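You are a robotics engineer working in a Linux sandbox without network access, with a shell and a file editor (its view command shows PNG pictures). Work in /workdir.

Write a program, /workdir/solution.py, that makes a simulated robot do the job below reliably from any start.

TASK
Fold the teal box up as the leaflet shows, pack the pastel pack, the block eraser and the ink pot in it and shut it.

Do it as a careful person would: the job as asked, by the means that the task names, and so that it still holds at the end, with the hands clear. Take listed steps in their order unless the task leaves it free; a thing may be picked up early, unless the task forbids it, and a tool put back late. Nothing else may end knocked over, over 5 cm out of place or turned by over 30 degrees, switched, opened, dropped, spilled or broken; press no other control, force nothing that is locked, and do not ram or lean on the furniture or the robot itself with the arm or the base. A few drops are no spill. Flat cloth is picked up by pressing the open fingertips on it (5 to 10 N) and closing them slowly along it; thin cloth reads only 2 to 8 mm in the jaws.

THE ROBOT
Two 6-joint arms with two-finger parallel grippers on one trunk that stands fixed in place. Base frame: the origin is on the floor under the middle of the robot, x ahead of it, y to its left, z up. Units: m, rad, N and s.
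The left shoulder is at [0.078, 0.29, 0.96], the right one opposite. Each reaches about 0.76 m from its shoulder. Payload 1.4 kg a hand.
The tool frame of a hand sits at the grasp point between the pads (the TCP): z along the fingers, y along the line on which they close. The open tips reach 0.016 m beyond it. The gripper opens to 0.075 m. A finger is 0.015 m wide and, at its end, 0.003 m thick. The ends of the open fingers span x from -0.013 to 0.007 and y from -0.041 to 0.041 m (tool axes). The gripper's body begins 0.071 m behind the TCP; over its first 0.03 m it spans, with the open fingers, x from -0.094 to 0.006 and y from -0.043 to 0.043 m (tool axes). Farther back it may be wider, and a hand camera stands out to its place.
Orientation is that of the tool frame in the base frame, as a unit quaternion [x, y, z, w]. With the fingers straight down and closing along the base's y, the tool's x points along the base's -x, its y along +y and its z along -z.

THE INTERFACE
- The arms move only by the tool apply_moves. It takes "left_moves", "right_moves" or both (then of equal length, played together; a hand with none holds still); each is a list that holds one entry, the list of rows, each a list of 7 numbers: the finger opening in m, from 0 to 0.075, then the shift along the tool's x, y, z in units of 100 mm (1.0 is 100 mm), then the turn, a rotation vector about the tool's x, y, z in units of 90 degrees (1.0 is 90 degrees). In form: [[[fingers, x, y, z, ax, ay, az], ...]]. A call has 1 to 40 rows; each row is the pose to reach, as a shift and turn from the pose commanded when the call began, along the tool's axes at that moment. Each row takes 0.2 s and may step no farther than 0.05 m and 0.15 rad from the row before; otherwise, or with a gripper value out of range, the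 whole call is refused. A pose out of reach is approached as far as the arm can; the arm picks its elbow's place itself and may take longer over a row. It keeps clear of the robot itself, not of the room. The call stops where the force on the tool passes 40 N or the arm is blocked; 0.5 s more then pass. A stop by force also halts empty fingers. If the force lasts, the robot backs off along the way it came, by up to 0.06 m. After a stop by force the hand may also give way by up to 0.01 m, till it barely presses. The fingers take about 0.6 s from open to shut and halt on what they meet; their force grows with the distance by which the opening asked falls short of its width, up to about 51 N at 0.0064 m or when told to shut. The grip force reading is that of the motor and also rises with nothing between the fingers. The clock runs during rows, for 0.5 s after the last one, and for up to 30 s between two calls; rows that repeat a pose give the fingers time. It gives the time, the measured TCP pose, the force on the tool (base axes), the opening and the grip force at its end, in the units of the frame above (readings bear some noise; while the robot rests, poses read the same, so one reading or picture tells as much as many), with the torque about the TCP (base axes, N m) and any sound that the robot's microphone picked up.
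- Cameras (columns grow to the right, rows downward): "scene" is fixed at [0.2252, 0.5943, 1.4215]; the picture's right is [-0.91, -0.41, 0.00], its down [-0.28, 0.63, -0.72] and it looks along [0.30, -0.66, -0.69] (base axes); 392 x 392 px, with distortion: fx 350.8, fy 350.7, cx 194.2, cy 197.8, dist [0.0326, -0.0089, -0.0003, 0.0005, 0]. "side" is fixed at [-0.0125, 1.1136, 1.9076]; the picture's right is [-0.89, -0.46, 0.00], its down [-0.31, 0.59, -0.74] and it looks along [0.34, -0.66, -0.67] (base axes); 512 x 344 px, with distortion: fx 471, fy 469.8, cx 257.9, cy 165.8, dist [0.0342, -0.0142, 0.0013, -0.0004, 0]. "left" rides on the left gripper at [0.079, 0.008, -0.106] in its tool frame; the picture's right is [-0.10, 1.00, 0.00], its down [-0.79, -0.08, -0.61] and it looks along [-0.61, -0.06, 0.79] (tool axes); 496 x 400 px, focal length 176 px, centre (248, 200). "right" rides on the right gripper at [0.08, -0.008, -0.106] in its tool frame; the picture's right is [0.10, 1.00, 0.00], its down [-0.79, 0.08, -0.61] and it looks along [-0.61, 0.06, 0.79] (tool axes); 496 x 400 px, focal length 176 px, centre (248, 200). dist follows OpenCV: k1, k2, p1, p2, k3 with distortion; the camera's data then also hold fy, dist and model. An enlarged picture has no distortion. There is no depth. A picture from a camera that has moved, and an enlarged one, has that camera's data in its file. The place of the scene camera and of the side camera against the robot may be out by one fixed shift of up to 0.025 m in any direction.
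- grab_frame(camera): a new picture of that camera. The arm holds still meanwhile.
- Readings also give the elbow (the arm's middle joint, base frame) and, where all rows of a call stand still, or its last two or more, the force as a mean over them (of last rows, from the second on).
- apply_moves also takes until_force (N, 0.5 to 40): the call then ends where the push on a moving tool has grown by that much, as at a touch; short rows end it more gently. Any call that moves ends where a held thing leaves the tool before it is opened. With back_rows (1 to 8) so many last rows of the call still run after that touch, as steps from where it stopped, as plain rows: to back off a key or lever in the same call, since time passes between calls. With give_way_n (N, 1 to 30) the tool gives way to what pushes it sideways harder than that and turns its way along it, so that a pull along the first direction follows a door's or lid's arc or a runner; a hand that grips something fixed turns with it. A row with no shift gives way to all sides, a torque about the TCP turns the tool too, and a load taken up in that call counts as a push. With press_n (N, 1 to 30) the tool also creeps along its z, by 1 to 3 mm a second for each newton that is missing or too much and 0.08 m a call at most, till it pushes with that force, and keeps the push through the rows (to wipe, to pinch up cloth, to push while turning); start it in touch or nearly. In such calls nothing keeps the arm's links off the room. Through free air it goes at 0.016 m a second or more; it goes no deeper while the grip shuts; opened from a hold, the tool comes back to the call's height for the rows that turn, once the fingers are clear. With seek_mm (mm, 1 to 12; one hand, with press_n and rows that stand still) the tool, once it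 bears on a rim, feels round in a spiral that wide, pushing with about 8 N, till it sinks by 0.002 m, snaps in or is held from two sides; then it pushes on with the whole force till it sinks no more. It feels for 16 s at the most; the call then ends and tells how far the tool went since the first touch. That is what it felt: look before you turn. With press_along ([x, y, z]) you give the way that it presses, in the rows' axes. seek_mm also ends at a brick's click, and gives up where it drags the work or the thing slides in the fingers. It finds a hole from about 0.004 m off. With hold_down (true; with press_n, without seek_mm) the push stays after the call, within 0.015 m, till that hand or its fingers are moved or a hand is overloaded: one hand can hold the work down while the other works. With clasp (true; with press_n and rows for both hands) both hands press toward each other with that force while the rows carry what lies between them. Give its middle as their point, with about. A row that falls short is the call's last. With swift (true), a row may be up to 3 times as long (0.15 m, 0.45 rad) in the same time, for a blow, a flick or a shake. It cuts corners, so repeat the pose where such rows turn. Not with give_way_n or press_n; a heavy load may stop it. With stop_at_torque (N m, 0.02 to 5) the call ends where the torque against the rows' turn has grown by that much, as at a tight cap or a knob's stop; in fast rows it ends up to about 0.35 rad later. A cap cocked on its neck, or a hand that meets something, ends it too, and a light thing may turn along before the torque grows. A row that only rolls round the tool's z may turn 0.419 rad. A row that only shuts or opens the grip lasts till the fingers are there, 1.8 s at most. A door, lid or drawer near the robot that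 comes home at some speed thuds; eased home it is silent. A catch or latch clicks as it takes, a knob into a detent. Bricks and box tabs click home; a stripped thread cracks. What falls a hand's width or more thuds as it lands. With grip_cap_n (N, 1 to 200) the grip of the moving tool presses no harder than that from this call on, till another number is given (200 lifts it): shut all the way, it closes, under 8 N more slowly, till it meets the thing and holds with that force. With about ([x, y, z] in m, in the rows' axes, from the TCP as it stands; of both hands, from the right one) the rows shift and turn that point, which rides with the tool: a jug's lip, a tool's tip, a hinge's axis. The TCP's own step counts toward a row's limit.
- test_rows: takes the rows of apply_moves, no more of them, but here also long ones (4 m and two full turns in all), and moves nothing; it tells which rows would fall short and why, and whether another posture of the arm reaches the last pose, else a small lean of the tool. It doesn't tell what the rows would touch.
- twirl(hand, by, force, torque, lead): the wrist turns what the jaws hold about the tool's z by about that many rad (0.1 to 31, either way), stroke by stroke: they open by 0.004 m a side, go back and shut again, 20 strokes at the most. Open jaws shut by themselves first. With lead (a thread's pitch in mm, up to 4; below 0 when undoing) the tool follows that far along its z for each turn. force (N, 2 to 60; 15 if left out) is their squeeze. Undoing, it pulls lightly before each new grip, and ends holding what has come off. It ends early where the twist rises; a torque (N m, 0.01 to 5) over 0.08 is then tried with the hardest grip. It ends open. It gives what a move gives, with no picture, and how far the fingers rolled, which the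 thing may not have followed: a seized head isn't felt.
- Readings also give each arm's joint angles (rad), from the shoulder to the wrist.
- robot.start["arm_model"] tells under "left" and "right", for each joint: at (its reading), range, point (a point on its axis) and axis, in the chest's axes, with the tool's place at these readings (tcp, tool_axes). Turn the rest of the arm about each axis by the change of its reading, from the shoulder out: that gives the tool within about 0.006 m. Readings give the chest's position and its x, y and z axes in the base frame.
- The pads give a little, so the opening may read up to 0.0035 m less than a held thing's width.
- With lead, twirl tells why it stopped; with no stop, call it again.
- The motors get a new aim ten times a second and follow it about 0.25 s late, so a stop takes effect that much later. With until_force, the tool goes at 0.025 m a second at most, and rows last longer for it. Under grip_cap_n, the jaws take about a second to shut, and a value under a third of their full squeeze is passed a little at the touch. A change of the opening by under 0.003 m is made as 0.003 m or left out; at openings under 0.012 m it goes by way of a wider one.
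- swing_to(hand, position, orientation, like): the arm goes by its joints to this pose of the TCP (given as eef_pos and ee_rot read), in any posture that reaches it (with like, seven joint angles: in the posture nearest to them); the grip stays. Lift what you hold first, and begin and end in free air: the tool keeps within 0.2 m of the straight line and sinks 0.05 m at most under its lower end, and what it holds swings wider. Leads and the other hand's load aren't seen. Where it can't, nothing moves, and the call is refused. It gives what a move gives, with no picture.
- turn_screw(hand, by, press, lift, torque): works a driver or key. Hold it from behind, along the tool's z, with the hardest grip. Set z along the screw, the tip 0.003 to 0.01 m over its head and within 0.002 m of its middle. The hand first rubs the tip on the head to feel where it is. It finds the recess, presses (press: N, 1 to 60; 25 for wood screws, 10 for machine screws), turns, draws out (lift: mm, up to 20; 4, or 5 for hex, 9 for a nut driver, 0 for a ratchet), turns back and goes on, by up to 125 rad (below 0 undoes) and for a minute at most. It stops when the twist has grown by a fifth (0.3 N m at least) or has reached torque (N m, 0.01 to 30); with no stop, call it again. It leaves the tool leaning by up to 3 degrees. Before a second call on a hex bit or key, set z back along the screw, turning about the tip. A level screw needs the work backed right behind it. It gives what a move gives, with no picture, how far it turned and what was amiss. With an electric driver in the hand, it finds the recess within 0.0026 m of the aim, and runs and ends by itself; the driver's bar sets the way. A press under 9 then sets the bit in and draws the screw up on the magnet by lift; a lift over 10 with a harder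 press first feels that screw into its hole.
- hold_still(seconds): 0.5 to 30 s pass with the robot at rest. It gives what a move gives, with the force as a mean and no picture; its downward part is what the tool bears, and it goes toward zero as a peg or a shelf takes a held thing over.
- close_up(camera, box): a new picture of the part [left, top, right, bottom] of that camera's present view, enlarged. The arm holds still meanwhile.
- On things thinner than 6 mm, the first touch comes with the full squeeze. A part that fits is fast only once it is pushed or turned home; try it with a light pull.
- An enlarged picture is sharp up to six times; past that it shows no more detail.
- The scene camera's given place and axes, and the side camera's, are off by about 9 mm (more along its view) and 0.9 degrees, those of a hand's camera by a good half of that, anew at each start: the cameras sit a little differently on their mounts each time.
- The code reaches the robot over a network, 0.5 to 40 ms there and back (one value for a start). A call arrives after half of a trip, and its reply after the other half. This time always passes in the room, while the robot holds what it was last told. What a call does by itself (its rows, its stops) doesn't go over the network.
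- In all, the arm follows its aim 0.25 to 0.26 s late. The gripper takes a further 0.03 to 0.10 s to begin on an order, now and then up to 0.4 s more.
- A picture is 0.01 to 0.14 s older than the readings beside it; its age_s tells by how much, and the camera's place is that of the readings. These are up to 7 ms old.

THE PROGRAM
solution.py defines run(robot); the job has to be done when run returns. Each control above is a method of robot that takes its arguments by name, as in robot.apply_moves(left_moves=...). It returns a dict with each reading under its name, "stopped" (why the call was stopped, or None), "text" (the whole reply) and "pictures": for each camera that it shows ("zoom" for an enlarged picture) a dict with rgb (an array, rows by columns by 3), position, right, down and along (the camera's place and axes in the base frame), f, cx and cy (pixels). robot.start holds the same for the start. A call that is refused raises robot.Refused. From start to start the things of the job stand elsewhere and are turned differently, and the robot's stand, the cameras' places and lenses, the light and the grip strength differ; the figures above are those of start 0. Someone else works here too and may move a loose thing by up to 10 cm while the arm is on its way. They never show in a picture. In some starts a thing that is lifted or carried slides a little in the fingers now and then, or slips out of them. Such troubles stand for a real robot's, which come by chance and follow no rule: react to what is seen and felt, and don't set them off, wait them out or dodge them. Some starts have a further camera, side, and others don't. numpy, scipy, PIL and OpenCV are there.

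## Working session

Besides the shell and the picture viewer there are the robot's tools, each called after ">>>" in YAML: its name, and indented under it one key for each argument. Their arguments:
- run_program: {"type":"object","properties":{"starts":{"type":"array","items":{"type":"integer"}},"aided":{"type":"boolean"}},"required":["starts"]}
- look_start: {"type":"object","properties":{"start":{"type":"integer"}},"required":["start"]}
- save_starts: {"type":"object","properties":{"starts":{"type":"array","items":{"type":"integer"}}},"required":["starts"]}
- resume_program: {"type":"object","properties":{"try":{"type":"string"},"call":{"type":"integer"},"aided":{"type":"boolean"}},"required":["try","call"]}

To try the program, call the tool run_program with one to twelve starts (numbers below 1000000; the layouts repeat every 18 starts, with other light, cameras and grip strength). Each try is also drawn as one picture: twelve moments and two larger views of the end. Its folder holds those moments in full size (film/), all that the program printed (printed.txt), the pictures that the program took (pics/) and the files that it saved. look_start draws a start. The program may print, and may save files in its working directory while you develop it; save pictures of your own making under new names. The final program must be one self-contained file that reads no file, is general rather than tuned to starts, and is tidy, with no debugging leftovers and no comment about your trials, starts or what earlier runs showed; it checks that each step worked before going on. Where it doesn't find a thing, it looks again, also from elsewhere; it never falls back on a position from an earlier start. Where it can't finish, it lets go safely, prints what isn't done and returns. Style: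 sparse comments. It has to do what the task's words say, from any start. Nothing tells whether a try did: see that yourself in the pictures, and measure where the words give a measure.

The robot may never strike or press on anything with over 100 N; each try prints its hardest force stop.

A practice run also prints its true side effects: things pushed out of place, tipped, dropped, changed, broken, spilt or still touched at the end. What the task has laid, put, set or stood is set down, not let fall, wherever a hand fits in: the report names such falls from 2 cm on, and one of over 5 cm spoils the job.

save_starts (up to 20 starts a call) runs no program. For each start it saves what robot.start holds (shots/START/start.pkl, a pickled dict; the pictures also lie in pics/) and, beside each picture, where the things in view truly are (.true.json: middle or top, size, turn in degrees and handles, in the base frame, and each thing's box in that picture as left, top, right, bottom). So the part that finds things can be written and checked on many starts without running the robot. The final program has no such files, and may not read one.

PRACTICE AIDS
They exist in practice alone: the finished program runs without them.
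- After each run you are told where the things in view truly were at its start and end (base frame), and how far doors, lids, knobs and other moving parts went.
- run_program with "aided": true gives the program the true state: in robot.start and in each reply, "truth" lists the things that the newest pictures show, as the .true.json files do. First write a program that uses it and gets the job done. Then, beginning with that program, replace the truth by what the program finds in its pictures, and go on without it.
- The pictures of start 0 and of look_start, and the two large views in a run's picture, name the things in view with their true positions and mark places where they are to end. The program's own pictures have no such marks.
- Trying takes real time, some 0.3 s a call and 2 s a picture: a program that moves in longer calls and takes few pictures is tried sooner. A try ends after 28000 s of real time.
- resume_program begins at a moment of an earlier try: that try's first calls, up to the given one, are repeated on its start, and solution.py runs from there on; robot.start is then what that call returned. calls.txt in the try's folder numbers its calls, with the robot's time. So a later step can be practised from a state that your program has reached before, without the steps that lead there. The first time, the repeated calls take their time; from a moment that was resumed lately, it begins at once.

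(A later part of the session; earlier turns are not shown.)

View /workdir/tmp/v1.png

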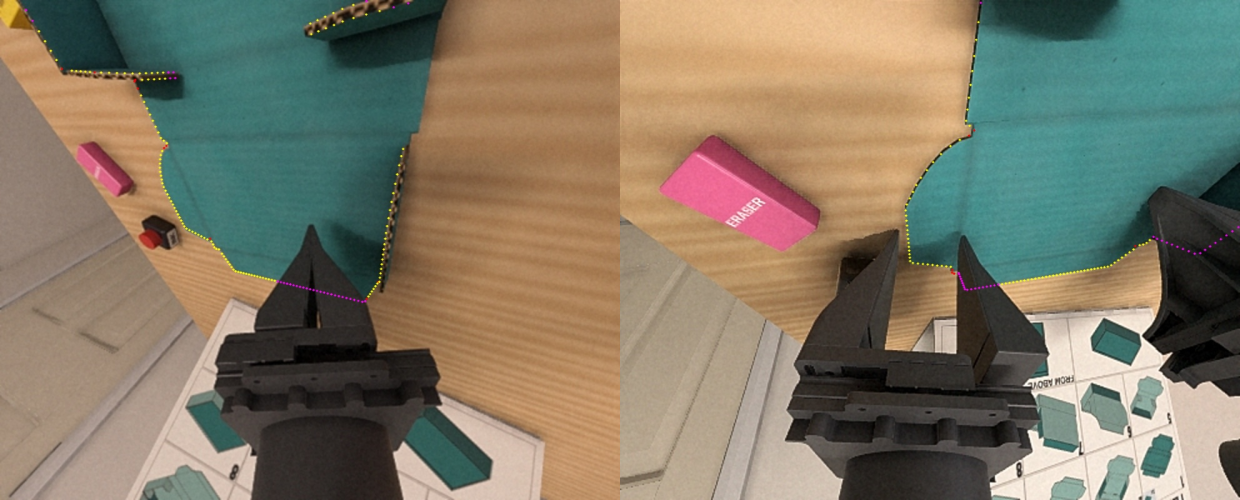

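```bash
cd /workdir && wc -l src/*.py && cat src/a_math.py src/c_arm.py
```

```text
   70 src/a_math.py
  264 src/b_model.py
  304 src/c_arm.py
  305 src/d_cell.py
  900 src/e_job.py
   18 src/f_run.py
   80 src/h_dev.py
 1941 total
"""Folds the teal mailer box, packs three things in it and shuts it.

Most places are given in the box's frame: origin under the middle of its floor,
U toward the lid, V to the left, UP upward. Lengths are in m, angles in degrees.
"""
import itertools
import re
from contextlib import suppress
from functools import partial

import cv2
import numpy as np
from scipy.ndimage import map_coordinates
from scipy.optimize import minimize
from scipy.spatial import KDTree
from scipy.spatial.transform import Rotation

U, V, UP = np.eye(3)
ZERO = np.zeros(3)
DOWN = np.diag([-1.0, 1.0, -1.0])


class Trouble(Exception):
    """A step can't go on as planned."""


def vec(*values):
    return np.array(values, float)


def norm(x):
    return np.linalg.norm(x, axis=-1)


def turn(axis, degrees):
    (x, y, z), t = axis, np.radians(degrees)
    k = np.array([[0, -z, y], [z, 0, -x], [-y, x, 0]])
    return np.eye(3) + np.sin(t) * k + (1 - np.cos(t)) * k @ k


def rotvec(R):
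    return Rotation.from_matrix(R).as_rotvec()


def slerp(A, B, t):
    return A @ Rotation.from_rotvec(rotvec(A.T @ B) * t).as_matrix()


def frame(R, p):
    T = np.eye(4)
    T[:3, :3], T[:3, 3] = R, p
    return T


def apply(T, points):
    return points @ T[:3, :3].T + T[:3, 3]


def lattice(*axes):
    return np.array(list(itertools.product(*axes)), float)


def bearing(x, y):
    return np.degrees(np.arctan2(y, x))


def wrap(degrees, period=360):
    return (degrees + period / 2) % period - period / 2


# ---------------------------------------------------------------- the arms

JOINTS = [0, 1, 3, 4, 5, 6]
STIFFNESS = vec(80, 80, 80, 10, 10, 10)
FRICTION = vec(3.5, 20, 11, 14, 12, 10) / 1e3
JOLT = vec(8, 12, 18, 25, 25, 20) / 1e3
STRETCHED = 0.38
TIP = 0.016
# No part of a hand may be sent both nearer and lower than this.
TRUNK = vec(0.165, 0.86)
HULL = np.r_[lattice((-94, 6), (-50, 50), (-71, -110)), lattice((-80, -8), (-36, 36), (-160, -220)),
             lattice((60, 100), (-22, 22), (-92, -130)), lattice((-96, 6), (-38, 38), [-46])] / 1e3
BALLS = np.array([(x, y, -90, 30) for x in (-70, -20) for y in (-28, 28)] + [
    (-45, 0, -185, 42), (-45, 0, -50, 25), (-15, 0, -45, 22), (-10, 0, -10, 16), (35, 0, -120, 18), (80, 0, -108, 26)]) / 1e3
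EASE = dict(push=ZERO, bias=np.zeros(6))


def backed(pose, depth=0.035):
    p, R = pose
    return p - depth * R[:, 2], R


def raised(pose, height):
    return pose[0] + height * UP, pose[1]


def trail(poses, **options):
    return [dict(p=p, R=R, **options) for p, R in poses]


def spare(points, pose, gap):
    """How far a hand, with its fingertips at this pose, keeps from some points."""
    x, y, z = ((points - pose[0]) @ pose[1]).T
    fingers = z, x - 0.007, (1.3 * z - x - 0.005) / 1.64, -x - 0.097, abs(y) - gap / 2 - 0.003 + 0.28 * z.clip(-0.09)
    body, camera = (z + 0.087, abs(x + 0.044) - 0.053, abs(y) - 0.07), (z + 0.1, abs(x - 0.05) - 0.05, abs(y) - 0.025)
    return min(np.max(part, 0).min() for part in (fingers, body, camera))


class Chain:
    """One arm's kinematics."""

    def __init__(self, model, chest):
        self.rest, self.limits, self.point, self.axis = (
            np.array(model[key])[JOINTS] for key in ('at', 'range', 'point', 'axis'))
        self.point += chest
        self.limits[2, 0] = STRETCHED
        self.axis /= norm(self.axis)[:, None]
        self.tcp = np.array(model['tcp']) + chest
        self.tool = Rotation.from_matrix(np.array(model['tool_axes']).T).as_matrix()

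    def joints(self, q):
        """The TCP's place and axes, and each joint's."""
        R, t, points, axes = np.eye(3), ZERO, [], []
        for point, axis, angle in zip(self.point, self.axis, np.degrees(q - self.rest)):
            points.append(R @ point + t)
            axes.append(R @ axis)
            R = R @ turn(axis, angle)
            t = points[-1] - R @ point
        return R @ self.tcp + t, R @ self.tool, np.array(points), np.array(axes)

    def forward(self, q):
        """The TCP's place, axes and Jacobian."""
        p, R, points, axes = self.joints(q)
        return p, R, np.c_[np.cross(axes, p - points), axes].T

    def balls(self, q):
        """Centres and radii of balls that cover the forearm and the hand."""
        p, R, points, axes = self.joints(q)
        motor = points[4] + 0.045 * axes[4] * np.sign(axes[4] @ (points[4] - points[3]))
        arm = np.r_[np.linspace(points[2], points[3], 6), points[4:], [motor]]
        return np.r_[arm, p + BALLS[:, :3] @ R.T], np.r_[np.full(len(arm), 0.042), BALLS[:, 3]]

    def inverse(self, p, R, q, margin):
        weight = vec(1, 1, 1, 0.2, 0.2, 0.2)
        for _ in range(25):
            at, axes, J = self.forward(q)
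            miss = np.r_[p - at, rotvec(R @ axes.T)] * weight
            if norm(miss) < 2e-5:
                break
            J = J * weight[:, None]
            step = J.T @ np.linalg.solve(J @ J.T + 1e-4 * np.eye(6), miss)
            q, before = np.clip(q + step * min(1, 0.6 / abs(step).max()), *(self.limits + [margin, -margin]).T), q
            if abs(q - before).max() < 1e-5:
                break
        return q if norm(miss) < 1e-3 else None


class Hand:
    """One arm. Its soft joints are led by the load and the friction they have to overcome."""

    def __init__(self, cell, name, start):
        self.cell, self.name, self.side = cell, name, 1 if name == 'left' else -1
        self.chain = Chain(start['arm_model'][name], np.array(start['chest position']))
        self.read(start)
        self.finger, self.gap, self.grip, self.adrift = 0, self.opening, None, True
        self.resume()
        self.mount = np.linalg.inv(self.sent) @ View(start['pictures'][name]).pose
        self.looked_from = np.zeros(9)

    def read(self, reply):
        R = Rotation.from_quat(reply[self.name + '_ee_rot']).as_matrix()
        self.tool = frame(R, reply[self.name + '_eef_pos'])
        self.q = np.array(reply[self.name + '_joint angles'])[JOINTS]
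        exact = self.chain.inverse(self.tool[:3, 3], R, self.q, -0.1)
        self.q = self.q if exact is None else exact
        self.opening = reply[self.name + '_opening']

    def resume(self):
        """Starts afresh from where the hand is."""
        self.sent, self.told, self.aim = self.tool, self.q, self.q
        self.way, self.bias, self.push = np.zeros(6), np.zeros(6), ZERO

    def point(self, gap):
        """The working point: between the fingertips, or the inner face of one."""
        return vec(0, self.finger * gap / 2, TIP)

    def place(self, q, gap):
        p, R, J = self.chain.forward(q + self.cell.offset(self))
        T = np.linalg.inv(self.cell.box())
        lever = R @ self.point(gap)
        J = np.r_[T[:3, :3] @ (J[:3] + np.cross(J[3:].T, lever).T), T[:3, :3] @ J[3:]]
        return apply(T, p + lever), T[:3, :3] @ R, J

    @property
    def at(self):
        return self.place(self.q, self.opening)[0]

    @property
    def goal(self):
        return self.place(self.aim, self.gap)[:2]

    def solve(self, p, R, gap=0, near=None, margin=0.04):
        box, offset = self.cell.box(), self.cell.offset(self)
        p, R = apply(box, p - R @ self.point(gap)), box[:3, :3] @ R
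        if near is None:
            near = self.chain.rest.copy()
            near[5] = 0
            here, axes, J = self.chain.forward(near)
            shoulder = self.chain.point[0]
            swing = bearing(*(p - shoulder)[:2]) - bearing(*(here - shoulder)[:2])
            near[0] += np.radians(swing) * J[5, 0]
            near[5] = np.radians(wrap(bearing(*R[:2, 1]) - bearing(*axes[:2, 1]) - swing)) * J[5, 5]
        q = self.chain.inverse(p, R, near + offset, margin)
        return None if q is None else q - offset

    def command(self, gap, bias, push):
        """The joint angles and the opening to ask for, so that the hand gets to its aim and pushes there."""
        q = self.aim + self.way * FRICTION + bias + push @ self.place(self.aim, gap)[2][:3] / STIFFNESS
        p, R, J = self.chain.forward(q)
        lack = TRUNK - (p + HULL @ R.T)[:, ::2]
        if (lack > 0).all(1).any():
            x, z = lack[(lack > 0).all(1)].max(0)
            q = q + np.linalg.solve(J, np.r_[x * U if x < z else z * UP, ZERO])
        return np.r_[np.clip(q, *(self.chain.limits + [0.02, -0.02]).T), gap if self.grip is None else self.grip]

    def rows_for(self, stop):
        p, R = self.goal
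        to, axes = self.place(stop['q'], self.gap)[:2] if 'q' in stop else (stop.get('p', p), stop.get('R', R))
        return int(np.ceil(max(stop.get('rows', 1), norm(to - p) / stop.get('pace', 0.04),
                               norm(rotvec(R.T @ axes)) / 0.135, abs(stop.get('gap', self.gap) - self.gap) / 0.026,
                               norm(stop.get('push', self.push) - self.push) / 4)))

    def expand(self, stop, count):
        """Joint commands that lead to a stop: p and R or q, gap, grip, bias and push."""
        (p, R), first, commands = self.goal, self.aim, []
        self.grip = stop.get('grip', self.grip)
        for t in np.arange(1, count + 1) / count:
            gap, bias, push = (old + t * (stop.get(key, old) - old)
                               for key, old in (('gap', self.gap), ('bias', self.bias), ('push', self.push)))
            if 'q' in stop:
                q = first + t * (stop['q'] - first)
            else:
                q = self.solve(p + t * (stop.get('p', p) - p), slerp(R, stop.get('R', R), t), gap, self.aim)
            if q is None:
                raise Trouble(f'the {self.name} hand does not reach')
            self.way, self.aim = np.clip(self.way + (q - self.aim) / 0.003, -1, 1), q
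            commands.append(self.command(gap, bias, push))
        self.gap, self.bias, self.push = gap, bias, push
        return commands

    def strides(self, commands):
        """How many rows each command needs."""
        poses = [self.chain.forward(c[:6]) for c in [self.told] + commands]
        return [int(max(norm(b[0] - a[0]) / 0.048, norm(rotvec(a[1].T @ b[1])) / 0.144)) + 1
                for a, b in zip(poses, poses[1:])]

    def rows(self, commands):
        back, rows = np.linalg.inv(self.sent), []
        for command in commands:
            p, R, _ = self.chain.forward(command[:6])
            self.sent, self.told = frame(R, p), command[:6]
            T = back @ self.sent
            rows.append([float(np.clip(command[6], 0, 0.075)), *(T[:3, 3] * 10).tolist(),
                         *(rotvec(T[:3, :3]) * 2 / np.pi).tolist()])
        return [rows]

    def go(self, *stops, **options):
        return self.cell.play({self: stops}, **options)

    def reaches(self, poses, gap=0, margin=0.1):
        """Whether the hand can come down to the first pose and go on through the others."""
        q = None
        for i, (p, R) in enumerate(poses):
            q = self.solve(p, R, gap, q, margin)
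            if q is None or not self.clear(q) or self.apart(q) < 0.008 or i == 0 and self.above(p, R, gap, q, margin)[1] is None:
                return False
        return True

    def hull(self, q):
        p, R, _ = self.chain.forward(q + self.cell.offset(self))
        return p + HULL @ R.T

    def clear(self, q):
        """Whether the hand's body keeps off the table and the robot's trunk."""
        p, R, _ = self.chain.forward(q)
        beyond = (p + HULL @ R.T)[:, ::2] - TRUNK
        return self.hull(q)[:, 2].min() > self.cell.state[2] + 0.015 and beyond.max(1).min() > 0.007

    def apart(self, q):
        """The room left between this arm, at these joint angles, and the other."""
        other = self.cell.hands[-self.side]
        (a, r), (b, s) = (hand.chain.balls(at + self.cell.offset(hand)) for hand, at in ((self, q), (other, other.aim)))
        return (norm(a[:, None] - b) - r[:, None] - s).min()

    def above(self, p, R, gap, near, margin=0.04):
        """The lowest way out of a pose that clears the box."""
        rise = max(0, self.cell.height() + 0.03 - p[2])
        home = apply(np.linalg.inv(self.cell.box()), self.chain.point[0]) - p
        for share in 0, 0.3, 0.6, 1:
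            up = p + rise * (UP + share * home * [1, 1, 0] / norm(home[:2]))
            q = self.solve(up, R, gap, near, margin)
            if q is not None:
                break
        return up, q

    def release(self, gap):
        """Stops that take the load off, and only then open the fingers."""
        return [EASE, dict(rows=2)] * int(norm(self.push) > 3) + [dict(EASE, gap=gap, grip=None, rows=3)]

    def toward(self, end, step):
        """Stops that lead straight toward a place, as far as the arm reaches."""
        (p, R), q = self.goal, self.aim
        for to in np.linspace(p, end, int(norm(end - p) / step) + 2)[1:]:
            q = self.solve(to, R, self.gap, q)
            if q is None:
                return
            yield dict(q=q)

    def leave(self):
        """Stops that let go and lift the hand clear."""
        stops = [EASE] if self.grip is None else self.release(max(self.opening + 0.01, 0.02))
        return [*stops, *self.toward(self.above(*self.goal, self.gap, self.aim, 0.06)[0], 0.035)]

    def route(self, p, R, gap, finger=0):
        self.finger = finger
        q = self.solve(p, R, gap)
        q = None if q is None else self.above(p, R, gap, q)[1]
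        if q is None:
            raise Trouble(f'the {self.name} hand does not reach')
        return self.leave() + [dict(q=q, gap=gap), dict(p=p, R=R, pace=0.03)]

    def overhead(self, x, y):
        """The joint angles for a place high over the table, in the base frame."""
        back = np.linalg.inv(self.cell.box())
        poses = (self.solve(apply(back, vec(x, y, 0.98)), back[:3, :3] @ turn(V, -pitch) @ DOWN) for pitch in range(0, 60, 10))
        return next(q for q in poses if q is not None)

    def parked(self):
        return self.overhead(0.28, self.side * 0.4)

    def park(self):
        if norm(self.aim - self.parked()) > 0.3:
            self.go(*self.leave(), dict(q=self.parked()))
        if self.adrift:
            self.cell.anchor(self, self.parked())

    def settle(self, within=0.003):
        """Works the hand onto its goal in free air."""
        for _ in range(3):
            p, _, J = self.place(self.aim, self.opening)
            miss = self.aim - self.q
            log('  settle', self.name[0], '%.1f' % (norm(self.at - p) * 1e3), mm(miss), ints(self.way)) if D.verbose else 0  #D
            if norm(self.at - p) < within and abs(miss).max() < 0.04:
                return
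            off = abs(miss) * np.maximum(norm(J[:3].T), 0.05) > within / 3
            self.bias = self.bias + 0.6 * miss * (off & (miss * self.way > 0))
            self.way = np.where(off, np.sign(miss), self.way)
            self.go(dict(q=self.aim))

    def catch_up(self, free=None, gain=0.8):
        """Leans harder on the joints that trail; along the direction free, the goal gives way instead."""
        if free is not None:
            p, R = self.goal
            q = self.solve(p + free * ((self.at - p) @ free), R, self.gap, self.aim)
            self.aim = self.aim if q is None else q
        return np.clip(self.bias + gain * (self.aim - self.q), -2.5 * JOLT, 2.5 * JOLT)

    def feel(self):
        """The push that the working point exerts, from how far the joints are held back."""
        J = self.place(self.q, self.opening)[2]
        strain = (self.told - self.q - self.way * FRICTION) / JOLT
        return np.linalg.lstsq((J[:3] / STIFFNESS / JOLT).T, strain, rcond=None)[0]
```

```bash
cd /workdir && sed -n 1,460p src/e_job.py
```

```text
# ---------------------------------------------------------------- the job

ROLL = ['front', 'top', 'inner']
LOCKED = ROLL + [side + part for side in SIDES.values() for part in ('side', 'front ear')]
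# The lid's fold at which its flap hangs clear above the front wall.
AJAR = 64
# The middle of the crease, the panel's width, and how far to bend it so that it stays about upright.
PANELS = dict(side=(0, 0.1015, 0.0435, 131), wing=(0.162, 0.097, 0.0345, 150))


def first(plans):
    for plan in plans:
        return plan
    raise Trouble('no hand reaches')


def outward(step, low, high):
    return sorted(range(low, high + 1, step), key=abs)


def reared(degrees):
    """Tips the flat blank about its front edge."""
    R, edge = turn(V, -degrees), -0.157 * U
    return frame(R, edge - R @ edge)


class Hinge:
    """Places round a crease, by angle from the flat panel and radius."""

    def __init__(self, pivot, axis, out):
        self.pivot, self.axis, self.out = pivot, axis, out

    def radial(self, angle):
        return turn(self.axis, angle) @ self.out

    def at(self, angle, radius):
        return self.pivot + radius * self.radial(angle)

    def polar(self, p):
        arm = p - self.pivot
        return wrap(bearing(arm @ self.out, arm @ self.radial(90)) - 90) + 90, norm(np.cross(arm, self.axis))


class Job(Cell):

    def begin(self):
        """Finds the fingertips, the blank and what lies round it; looks from other places if need be."""
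        views = {hand: View(self.robot.start['pictures'][hand.name]) for hand in self.hands.values()}
        unchecked, found = list(views), False
        for place in None, (0.35, 0.17), (0.3, 0.24), (0.4, 0.14):
            for hand in views if place else ():
                self.anchor(hand, hand.overhead(place[0], hand.side * place[1]))
            views = {hand: self.picture(hand.name) for hand in views} if place else views
            unchecked = [hand for hand in unchecked if not self.calibrate(hand, views[hand])]
            found = any(self.search(hand, view) for hand, view in views.items())
            if found and not unchecked:
                break
        if not found:
            raise Trouble('the blank was not found')
        fit = self.fit(self.hands[-1], views[self.hands[-1]])
        if fit['share'] > 0.5:
            self.accept(fit)
        self.chart(views)
        for hand, thing in itertools.product(views, self.things):
            self.spot(hand, views[hand], thing)
        for hand in views:
            self.anchor(hand, hand.parked())

    def let_go(self):
        """Sets down what a hand holds and takes both hands away."""
        for hand in sorted(self.hands.values(), key=lambda hand: norm(hand.push)):
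            if hand.adrift:
                with suppress(Trouble):
                    self.anchor(hand, hand.q)
            if hand.grip is not None and hand.opening > 0.024:
                with suppress(Trouble):
                    hand.go(*hand.toward(hand.goal[0] * [1, 1, 0] + 0.004 * UP, 0.006), until_force=12)
            if norm(hand.aim - hand.parked()) > 0.3:
                self.withdraw(hand, hand.opening + 0.01, 0.03)
                hand.park()

    def survey(self):
        """Finds the box anew from high above."""
        self.let_go()
        for name in self.leeway.keys() - self.unsure.keys():
            self.expect(name, self.angle(name), max(0, self.angle(name) - 25), self.angle(name) + 10)
        for s, x, y in (1, 0.3, 0.15), (-1, 0.32, -0.05), (1, 0.4, 0.2):
            hand = self.hands[s]
            hand.go(dict(q=hand.overhead(x, y), gap=0.075))
            found = self.search(hand, self.picture(hand.name))
            hand.park()
            if found:
                return
        raise Trouble('the box was not found')

    def achieve(self, what, done, step, tries=10):
        """Repeats a step until the box shows that it worked."""
        self.setbacks, lost = 0, False
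        for self.attempt in range(tries + 1):
            try:
                if lost:
                    self.survey()
                lost = False
                if done():
                    return
                if self.attempt < tries:
                    step()
            except (Trouble, np.linalg.LinAlgError) as trouble:
                print(f'Setback while trying to {what}: {trouble}.')
                say('!! %s: %s' % (what, trouble))  #D
                self.setbacks, lost = self.setbacks + 1, True
        raise Trouble('could not ' + what)

    def angle(self, name):
        return self.angles.get(name, 0)

    @property
    def ahead(self):
        """1 where the lid points away from the robot, else -1."""
        return 1 if np.cos(self.state[3]) > 0 else -1

    @property
    def middle(self):
        """Where along a side to work: at its middle, unless that is too near the robot."""
        return self.ahead * np.clip(0.31 - self.state[0], 0, 0.035)

    def facing(self, pitch=0, yaw=0):
        """Fingers down and square to the box, then rolled by yaw and tipped away from the robot by pitch."""
        return turn(V, -pitch * self.ahead) @ turn(UP, yaw + 90 * (1 - self.ahead)) @ DOWN

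    def hold(self, hand, spot, away, push, yaw=0, pitches=outward(5, -15, 45)):
        """Presses the box down at a spot with shut fingertips, leaning out of the other hand's way."""
        if norm(hand.push - push) < 1 and norm(hand.at - spot) < 0.015:
            return
        self.hands[-hand.side].park()
        hand.finger = 0
        options = (turn(np.cross(UP, away), 22) @ self.facing(pitch, yaw) for pitch in pitches)
        R = first(R for R in options if hand.reaches([(spot + 0.025 * UP, R), (spot, R)], margin=0.2))
        hand.go(*hand.route(spot + 0.025 * UP, R, 0))
        hand.settle(0.003)
        self.look(hand)
        hand.go(dict(p=spot, R=R, pace=0.012), dict(push=push * UP), dict(push=push))
        say('hold', hand)  #D
        if norm(hand.at - spot) > 0.02:
            raise Trouble('the box gave way under the hand')

    def pry(self, hand, hinge, thrust):
        """Bears on a flat panel's edge and lifts it by friction, a few degrees at a time."""
        (angle, edge), force = hinge.polar(hand.at), 3
        to = angle
        for _ in range(12):
            to, before, e = max(to, angle + 11), angle, hinge.radial(angle + 3)
            hand.go(dict(p=hinge.at(to, edge), push=force * np.cross(hinge.axis, e) - thrust * e, rows=3))
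            angle, radius = hinge.polar(hand.at)
            D.trace.append('%.0f/%.0f/%.0f' % (angle, (radius - edge) * 1e3, D.ang.get(D.name, 0)))  #D
            if abs(radius - edge) > 0.005 or angle > 42:
                return
            force += 1.2 * (angle < before + 4)

    def sweep(self, hand, hinge, radius, course, force):
        """Leads a fingertip round a hinge through these angles, against a panel's face."""
        for to in course:
            for _ in range(4):
                bias, start = hand.catch_up(), hinge.polar(hand.goal[0])[0]
                hand.go(*(dict(p=hinge.at(a, radius), bias=bias, push=force * np.cross(hinge.axis, hinge.radial(a)))
                          for a in np.linspace(start, to, int(abs(to - start) / 4) + 2)[1:]))
                if hinge.polar(hand.at)[0] > to - (2 if to == course[-1] else 7):
                    break

    def fold_up(self, s, part):
        """Lifts a flat side or wing by its edge; once it stands off the table, gets under it and bends it well over."""
        name, out = SIDES[s] + part, s * V
        worker, holder = self.hands[s * self.ahead], self.hands[-s * self.ahead]
        (u, v, width, last), now = PANELS[part], self.angle(name)
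        u = u or self.middle
        hinge, radius = Hinge(vec(u, s * v, HALF), s * U, out), width - 0.0105
        thrust = 11.5 if now >= 7 else 15.5 + self.attempt % 4
        if part == 'wing' and name in self.deepest and now > 60:
            last = min(self.deepest[name] + 6 + max(0, 0.6 * last - now), last + 18)
        self.hold(holder, vec(u, -s * 0.045, 2 * HALF), -out, (thrust - 6.5) * out - 21 * UP)
        worker.finger = worker.side
        places = [hinge.at(*place) for place in ((0, 0.06), (45, 0.085), (150, 0.035), (90, 0.06))]
        options = (turn(hinge.axis, -10 if now < 7 else -20) @ self.facing(pitch, worker.side * np.clip(pitch, -5, 5))
                   for pitch in outward(3, -15, 48))
        R = first(R for R in options if worker.reaches([(p, R) for p in places], 0.04, 0.2))
        log('lift', name, 'pitch %.0f' % np.degrees(np.arcsin(R[0, 2])))  #D
        if now < 7:
            edge = hinge.at(0, width) - HALF * UP
            worker.go(*worker.route(edge + 0.01 * out + 0.02 * UP, R, 0.04, worker.side))
            worker.settle()
            self.look(worker)
            self.expect(name, 12, 0, 110)
            worker.go(dict(p=edge + 0.008 * out, R=R, pace=0.01), dict(push=-5 * UP, rows=2),
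                      dict(p=edge - 0.004 * out, pace=0.004), dict(push=-5 * UP - thrust * out, rows=3),
                      dict(push=-thrust * out))
            say('edge', worker); D.name, D.trace = name, []  #D
            self.pry(worker, hinge, thrust)
            log('pry', *D.trace)  #D
            worker.go(dict(push=ZERO), dict(EASE, p=edge + 0.007 * out + 0.055 * UP, pace=0.01))
        else:
            start = max(0, now - 35)
            self.expect(name, 0.6 * last, 0, 115)
            worker.go(*worker.route(hinge.at(0, width + 0.016) + 0.04 * UP, R, 0.04, worker.side),
                      dict(p=hinge.at(start, width + 0.013), push=-2 * UP * (start == 0), pace=0.015),
                      dict(p=hinge.at(start, radius + 0.003), pace=0.006), dict(push=-2.5 * out))
            self.sweep(worker, hinge, radius, [a for a in (35, 75, 110, last - 6, last) if a > start + 15], 2.5)
            say('over', worker)  #D
            self.deepest[name] = last
            self.call('hold_still', seconds=12)
            worker.go(EASE, dict(p=hinge.at(70, 0.06), pace=0.01))
        self.look(holder)
        if now >= 7 and abs(self.angle(name) - 0.6 * last) > 7:
            self.expect(name, 0.6 * last, 0, 115)
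            self.look(worker)

    def grasp(self, name, spot, along, flip, tilt, angles):
        """The pose of fingertips that reach along a panel to a spot on it, one on each face."""
        T = self.blank.frames({**self.angles, **angles})[name]
        y, z = flip * T[:3, 2], T[:3, :3] @ along
        return apply(T, spot), np.c_[np.cross(y, z), y, z] @ turn(V, tilt)

    def straddle(self, hand, pose, gap, depth=0.035):
        """Brings the open fingers over a panel's edge. pose() gives their place from the newest estimate."""
        hand.go(*hand.route(*backed(pose(), depth), gap))
        hand.settle()
        self.look(hand)
        hand.go(*trail([backed(pose(), depth), pose()], pace=0.012))
        hand.settle()

    def withdraw(self, hand, gap=0.025, depth=0.04):
        hand.go(*hand.release(gap), *hand.toward(backed(hand.goal, depth)[0], 0.015), grip_cap_n=200)

    def carry(self, hand, s, u, places, angles=None):
        """Takes the box by a side and slides it through places: x, y, yaw, and how far it rears up on its front edge."""
        name = SIDES[s] + 'side'

        def pose(flip, tilt):
            return self.grasp(name, vec(u, s * 0.127, 0), -s * V, flip, tilt, angles or {})

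        def course(p, R):
            for x, y, yaw, rear in places:
                T = np.linalg.inv(self.box()) @ self.box(vec(x, y, self.state[2] + 0.002, np.radians(yaw))) @ reared(rear)
                yield apply(T, p), T[:3, :3] @ R

        self.hands[-hand.side].park()
        hand.finger = 0
        way = first((flip, tilt) for tilt in outward(6, -36, 30) for flip in SIDES if hand.reaches(
            [backed(pose(flip, tilt)), pose(flip, tilt), *course(*pose(flip, tilt))], margin=0.11))
        self.straddle(hand, lambda: pose(*way), 0.04)
        hand.go(dict(gap=0.003, grip=0, rows=5))
        if hand.opening < 0.001:
            raise Trouble(f'the {name} was missed')
        p, R, _ = hand.place(hand.q, 0)
        hand.go(*trail(course(p, R), pace=0.015))
        hand.settle()
        say('carried', hand)  #D
        T = self.box() @ frame(*hand.place(hand.q, 0)[1::-1]) @ np.linalg.inv(frame(R, p))
        self.state[[0, 1, 3]] = *T[:2, 3], np.radians(bearing(*T[:2, 0]))
        self.unsettle(0.005, 2)
        if name in self.leeway:
            self.expect(name, self.angle(name), 55, 100)
        self.withdraw(hand)
        self.look(hand)

    def finger_room(self, s, part):
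        u, v, width, _ = PANELS[part]
        return lattice(u + self.ahead * vec(-0.01, 0.015, 0.04), [s * (v + width + 0.022)], [0])

    def choose_place(self, x, y, yaw, front, wanted=None, rear=0):
        """A place near this one where the box and the wanted points have room, and how much worse its present one is.
        The table has to bear the box from front on."""
        cloud = apply(reared(rear), self.blank.cloud(self.angles)[::5])
        cloud = cloud[cloud[:, 2] < 0.06]

        def cost(place):
            T = frame(turn(UP, place[2]), vec(*place[:2], 0))
            lack = max(0, 0.012 - self.room(apply(T, cloud)).min()) + max(0, self.edge - place[0] - front)
            lack += 0 if wanted is None else max(0, 0.012 - self.room(apply(T, wanted), 0.025).min())
            return abs(place - vec(x, y, yaw)) @ vec(1, 0.3, 0.0025) + 4 * (place[1] - y) ** 2 + 3 * lack

        best = min(lattice(x + np.arange(-5, 10) / 100, np.arange(2, 20) / 100, yaw + vec(0, -6, 6)), key=cost)
        return best, cost(vec(*self.state[:2], yaw + wrap(np.degrees(self.state[3]) - yaw))) - cost(best)

    def berth(self, x, y, front, wanted=None, yaw=None):
        """Slides the box by a side to where the next step goes well."""
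        x, yaw = x + (0, 0.008, -0.01)[self.setbacks % 3], yaw or 87 * (1 - self.ahead)
        for _ in range(2):
            place, gain = self.choose_place(x, y, yaw, front, wanted)
            if gain < (0.012 if self.setbacks else 0.02):
                return
            log('berth', mm(place[:2]), place[2], 'gain %.3f' % gain)  #D
            s = self.ahead if self.angle(SIDES[self.ahead] + 'side') > 60 else -self.ahead
            self.carry(self.hands[s * self.ahead], s, self.middle, [(*place, 0)])

    def turn_round(self):
        """Rears the box up on its front edge and swings the lid away from the robot, over the things to be packed."""
        self.berth(0.41, 0.11, -0.03, yaw=207)
        start, last = np.degrees(self.state[3]) % 360, self.choose_place(0.34, 0.11, 360, -0.03)[0]
        swing = [(*self.choose_place(np.interp(yaw, (225, 265, 320), (0.405, 0.36, last[0])), 0.11, yaw, -0.03, rear=13)[0], 13)
                 for yaw in range(345, int(start) + 10, -15)]
        log('swing', *(mm(p[:2]) + '/%d' % p[2] for p in swing[::-1]), mm(last[:2]))  #D
        places = [(*self.state[:2], start, 5), *swing[::-1], (*last, 11), (*last, 0)]
        self.carry(self.hands[1], 1, 0.04, places, {'left side': 97})

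    def fold_ear(self, s, e):
        """One stroke: takes an ear loosely between the fingers and rolls it in."""
        side, name = SIDES[s] + 'side', SIDES[s] + ('front ear' if e < 0 else 'back ear')
        worker, now = self.hands[s * self.ahead], self.angle(name)
        self.hold(self.hands[-s * self.ahead], vec(-0.01, -s * 0.045, 2 * HALF), -s * V, -20 * UP)
        worker.finger = 0

        def pose(angle, slope, flip, tilt):
            depth = 0.126 - 0.004 * (angle - now) / 150
            spot = vec(e * (0.09 if flip * s * e < 0 else 0.097), s * depth, 0)
            return self.grasp(name, spot, -s * V, flip, tilt, {side: slope, name: angle})

        def start(course, way):
            return pose(now, self.angles[side], *way[1:])[0], pose(course[0], *way)[1]

        def plans():
            for last, tilt in itertools.product((150, 125, 100, 75, 55), (0, -12, 12, -24, 24)):
                for lead, flip in itertools.product((0, 20, 40), SIDES):
                    course, way = np.linspace(now + lead, last, 7), (80, flip, tilt)
                    poses = [backed(start(course, way)), start(course, way)] + [pose(a, *way) for a in course]
                    if last >= min(now * 1.8 + 15, 150) and worker.reaches(poses, margin=0.14):
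                        yield course, way

        course, way = first(plans())
        log('plan', name, ints(course[[0, -1]]), way)  #D
        self.straddle(worker, lambda: start(course, way), 0.036)
        self.expect(name, 0.57 * course[-1], 0, 120)
        self.expect(side, 79, 60, 95)
        self.unsettle(0.003, 2)
        worker.go(*trail([pose(course[0], *way)], gap=0.0045, rows=5), *trail((pose(a, *way) for a in course[1:]), pace=0.008))
        say('rolled', worker)  #D
        self.call('hold_still', seconds=8 if course[-1] > 140 else 1)
        back = np.linspace(course[-1], max(course[0], self.angles[name]), 4)[1:]
        worker.go(*trail((pose(a, *way) for a in back), pace=0.01))
        self.withdraw(worker, 0.02)
        self.look(worker)

    def rock(self):
        """Breaks the front crease: tips the box by a side so that the table bends it."""
        hinge = -0.064 * U

        def pose(s, tilt, angle=0, slide=0):
            p, R = self.grasp(SIDES[s] + 'side', vec(-0.012, s * 0.121, 0), -s * V, -s, tilt, {})
            tip = turn(V, -angle)
            return hinge + tip @ (p - hinge) + (slide * U + 0.003 * UP) * angle / 60, tip @ R

        def plans():
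            for last, s, slide, tilt in itertools.product((62, 54, 46), (-1, 1), (0.03, 0.06, 0.09, 0.12), (8, 0)):
                hand, course = self.hands[s], np.linspace(0, last, 6)
                hand.finger = 0
                if hand.reaches([backed(pose(s, tilt))] + [pose(s, tilt, a, slide) for a in course], margin=0.14):
                    yield hand, (s, tilt), course, slide

        self.let_go()
        hand, way, course, slide = first(plans())
        log('plan rock', way, course[-1], slide)  #D
        self.straddle(hand, lambda: pose(*way), 0.03)
        hand.go(dict(gap=0.003, grip=0, rows=3))
        stops = trail((pose(*way, a, slide) for a in course), pace=0.01)
        self.expect('front', 0.45 * course[-1], 0, 60)
        self.unsettle(0.005, 2)
        hand.go(*stops[1:])
        say('rocked', hand)  #D
        self.call('hold_still', seconds=5)
        hand.go(*stops[-2::-1])
        self.withdraw(hand)
        self.look(hand)

    def clamp(self):
        """Holds the box by its right side, which then stands upright as a stop for the front wall."""
        hand, push = self.hands[-1], 2.5 * V - 15 * UP

        def pose(tilt):
            return self.grasp('right side', vec(0.012, -0.121, 0), V, 1, tilt, {'right side': 90})

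        if norm(hand.push - push) > 1:
            self.hands[1].park()
            hand.finger = 0
            tilt = first(t for t in (0, -10, -20) if hand.reaches([backed(pose(t)), pose(t)], margin=0.14))
            self.straddle(hand, lambda: pose(tilt), 0.045)
            hand.go(dict(gap=0.003, grip=0, rows=4), dict(push=push))
            self.angles['right side'], self.leeway['right side'] = 90, 6
            self.unsettle(0.003, 1)
            say('clamp', hand)  #D
            if norm(hand.at - hand.goal[0]) > 0.012 or hand.opening < 0.001:
                raise Trouble('the side was missed')

    def shove(self, hand, points, force, slack=0.004, **more):
        """Leads the working point along a path against a force, and leans harder while it trails."""
        path = np.array([hand.goal[0], *points])
        ways = np.diff(path, axis=0) / (norm(np.diff(path, axis=0))[:, None] + 1e-9)
        bias = hand.catch_up(gain=0.5)
        hand.go(*(dict(p=p, push=force * way, bias=bias, pace=0.008, **more) for p, way in zip(points, ways)))
        for _ in range(3):
            say('  shove', hand) if D.verbose else 0  #D
            if (path[-1] - hand.at) @ ways[-1] < slack:
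                return True
            if norm(path[-1] - hand.at) > 0.022:
                raise Trouble('the hand is held back')
            hand.go(dict(bias=hand.catch_up(), push=hand.push + ways[-1]))
        return (path[-1] - hand.at) @ ways[-1] < 2 * slack

    def rim(self, **angles):
        """Where a finger bears on the inner wall's outer face."""
        return apply(self.blank.frames({**self.angles, **angles})['inner'], vec(-0.146, 0.06, -HALF))

    def front_axes(self, lean):
        return turn(V, lean) @ turn(U, -16) @ self.facing(0, -90)

    def push_front(self, finger, gap):
        """Gets one finger of the left hand before the slanting front wall and pushes it upright."""
        hand, blade = self.hands[1], 0.004 * (finger > 0)
        self.clamp()
        out, hand.finger = turn(V, max(0, sum(map(self.angle, ROLL)) - 90)) @ -U, finger
        R = first(R for R in map(self.front_axes, range(0, 37, 4)) if hand.reaches([(self.rim() + 0.018 * out, R)], gap))
        log('plan front', '%.0f' % np.degrees(np.arcsin(R[0, 2])))  #D
        hand.go(*hand.route(self.rim() + 0.018 * out + 0.03 * UP, R, gap, finger))
        hand.settle()
        self.look(hand)
        path = [self.rim(front=a) + blade * out for a in np.linspace(self.angle('front'), 90, 6)]
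        self.expect('front', 50, 0, 95)
        hand.go(dict(p=path[0] + 0.016 * out, R=R, pace=0.012), dict(p=path[0] + 0.006 * out, pace=0.006))
        self.shove(hand, path[1:3], 2.5)
        self.shove(hand, path[3:], 2.5, R=self.front_axes(0))

    def raise_front(self):
        hand = self.hands[1]
        self.push_front(-1, 0.06)
        self.call('hold_still', seconds=4)
        hand.go(dict(EASE, p=self.rim(front=55), pace=0.01), dict(p=self.rim(front=55) + 0.03 * UP, pace=0.01))
        self.look(hand)

    def gather_front(self):
        """Rights a front wall that has sprung back half rolled, with the near finger; the far one ends above the roll."""
        def face(angle, off=0):
            return apply(self.blank.frames({'front': angle})['front'], vec(-0.09, 0.06, -HALF - off))

        hand, R = self.hands[1], self.front_axes(-28)
        self.clamp()
        hand.go(*hand.route(face(self.angle('front'), 0.035) + 0.04 * UP, R, 0.075, -1))
        hand.settle()
        self.look(hand)
        now = self.angle('front')
        self.expect('front', 50, 0, 95)
        hand.go(dict(p=face(now, 0.022) + 0.01 * UP, R=R, pace=0.012), dict(p=face(now, 0.006), pace=0.006))
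        self.shove(hand, [face(angle) for angle in np.linspace(now, 88, 4)[1:]], 3.5)
        hand.go(dict(gap=0.04, rows=5))
        say('gathered', hand)  #D
        hand.finger = 1

    def roll_front(self):
        """Rolls the inner wall over the ears with the far finger and pinches it shut, low down so that it slides."""
        hand = self.hands[1]
        if self.angle('top') + self.angle('inner') > 80:
            self.gather_front()
            stages = [(90, 22, 7, 0.04)]
```

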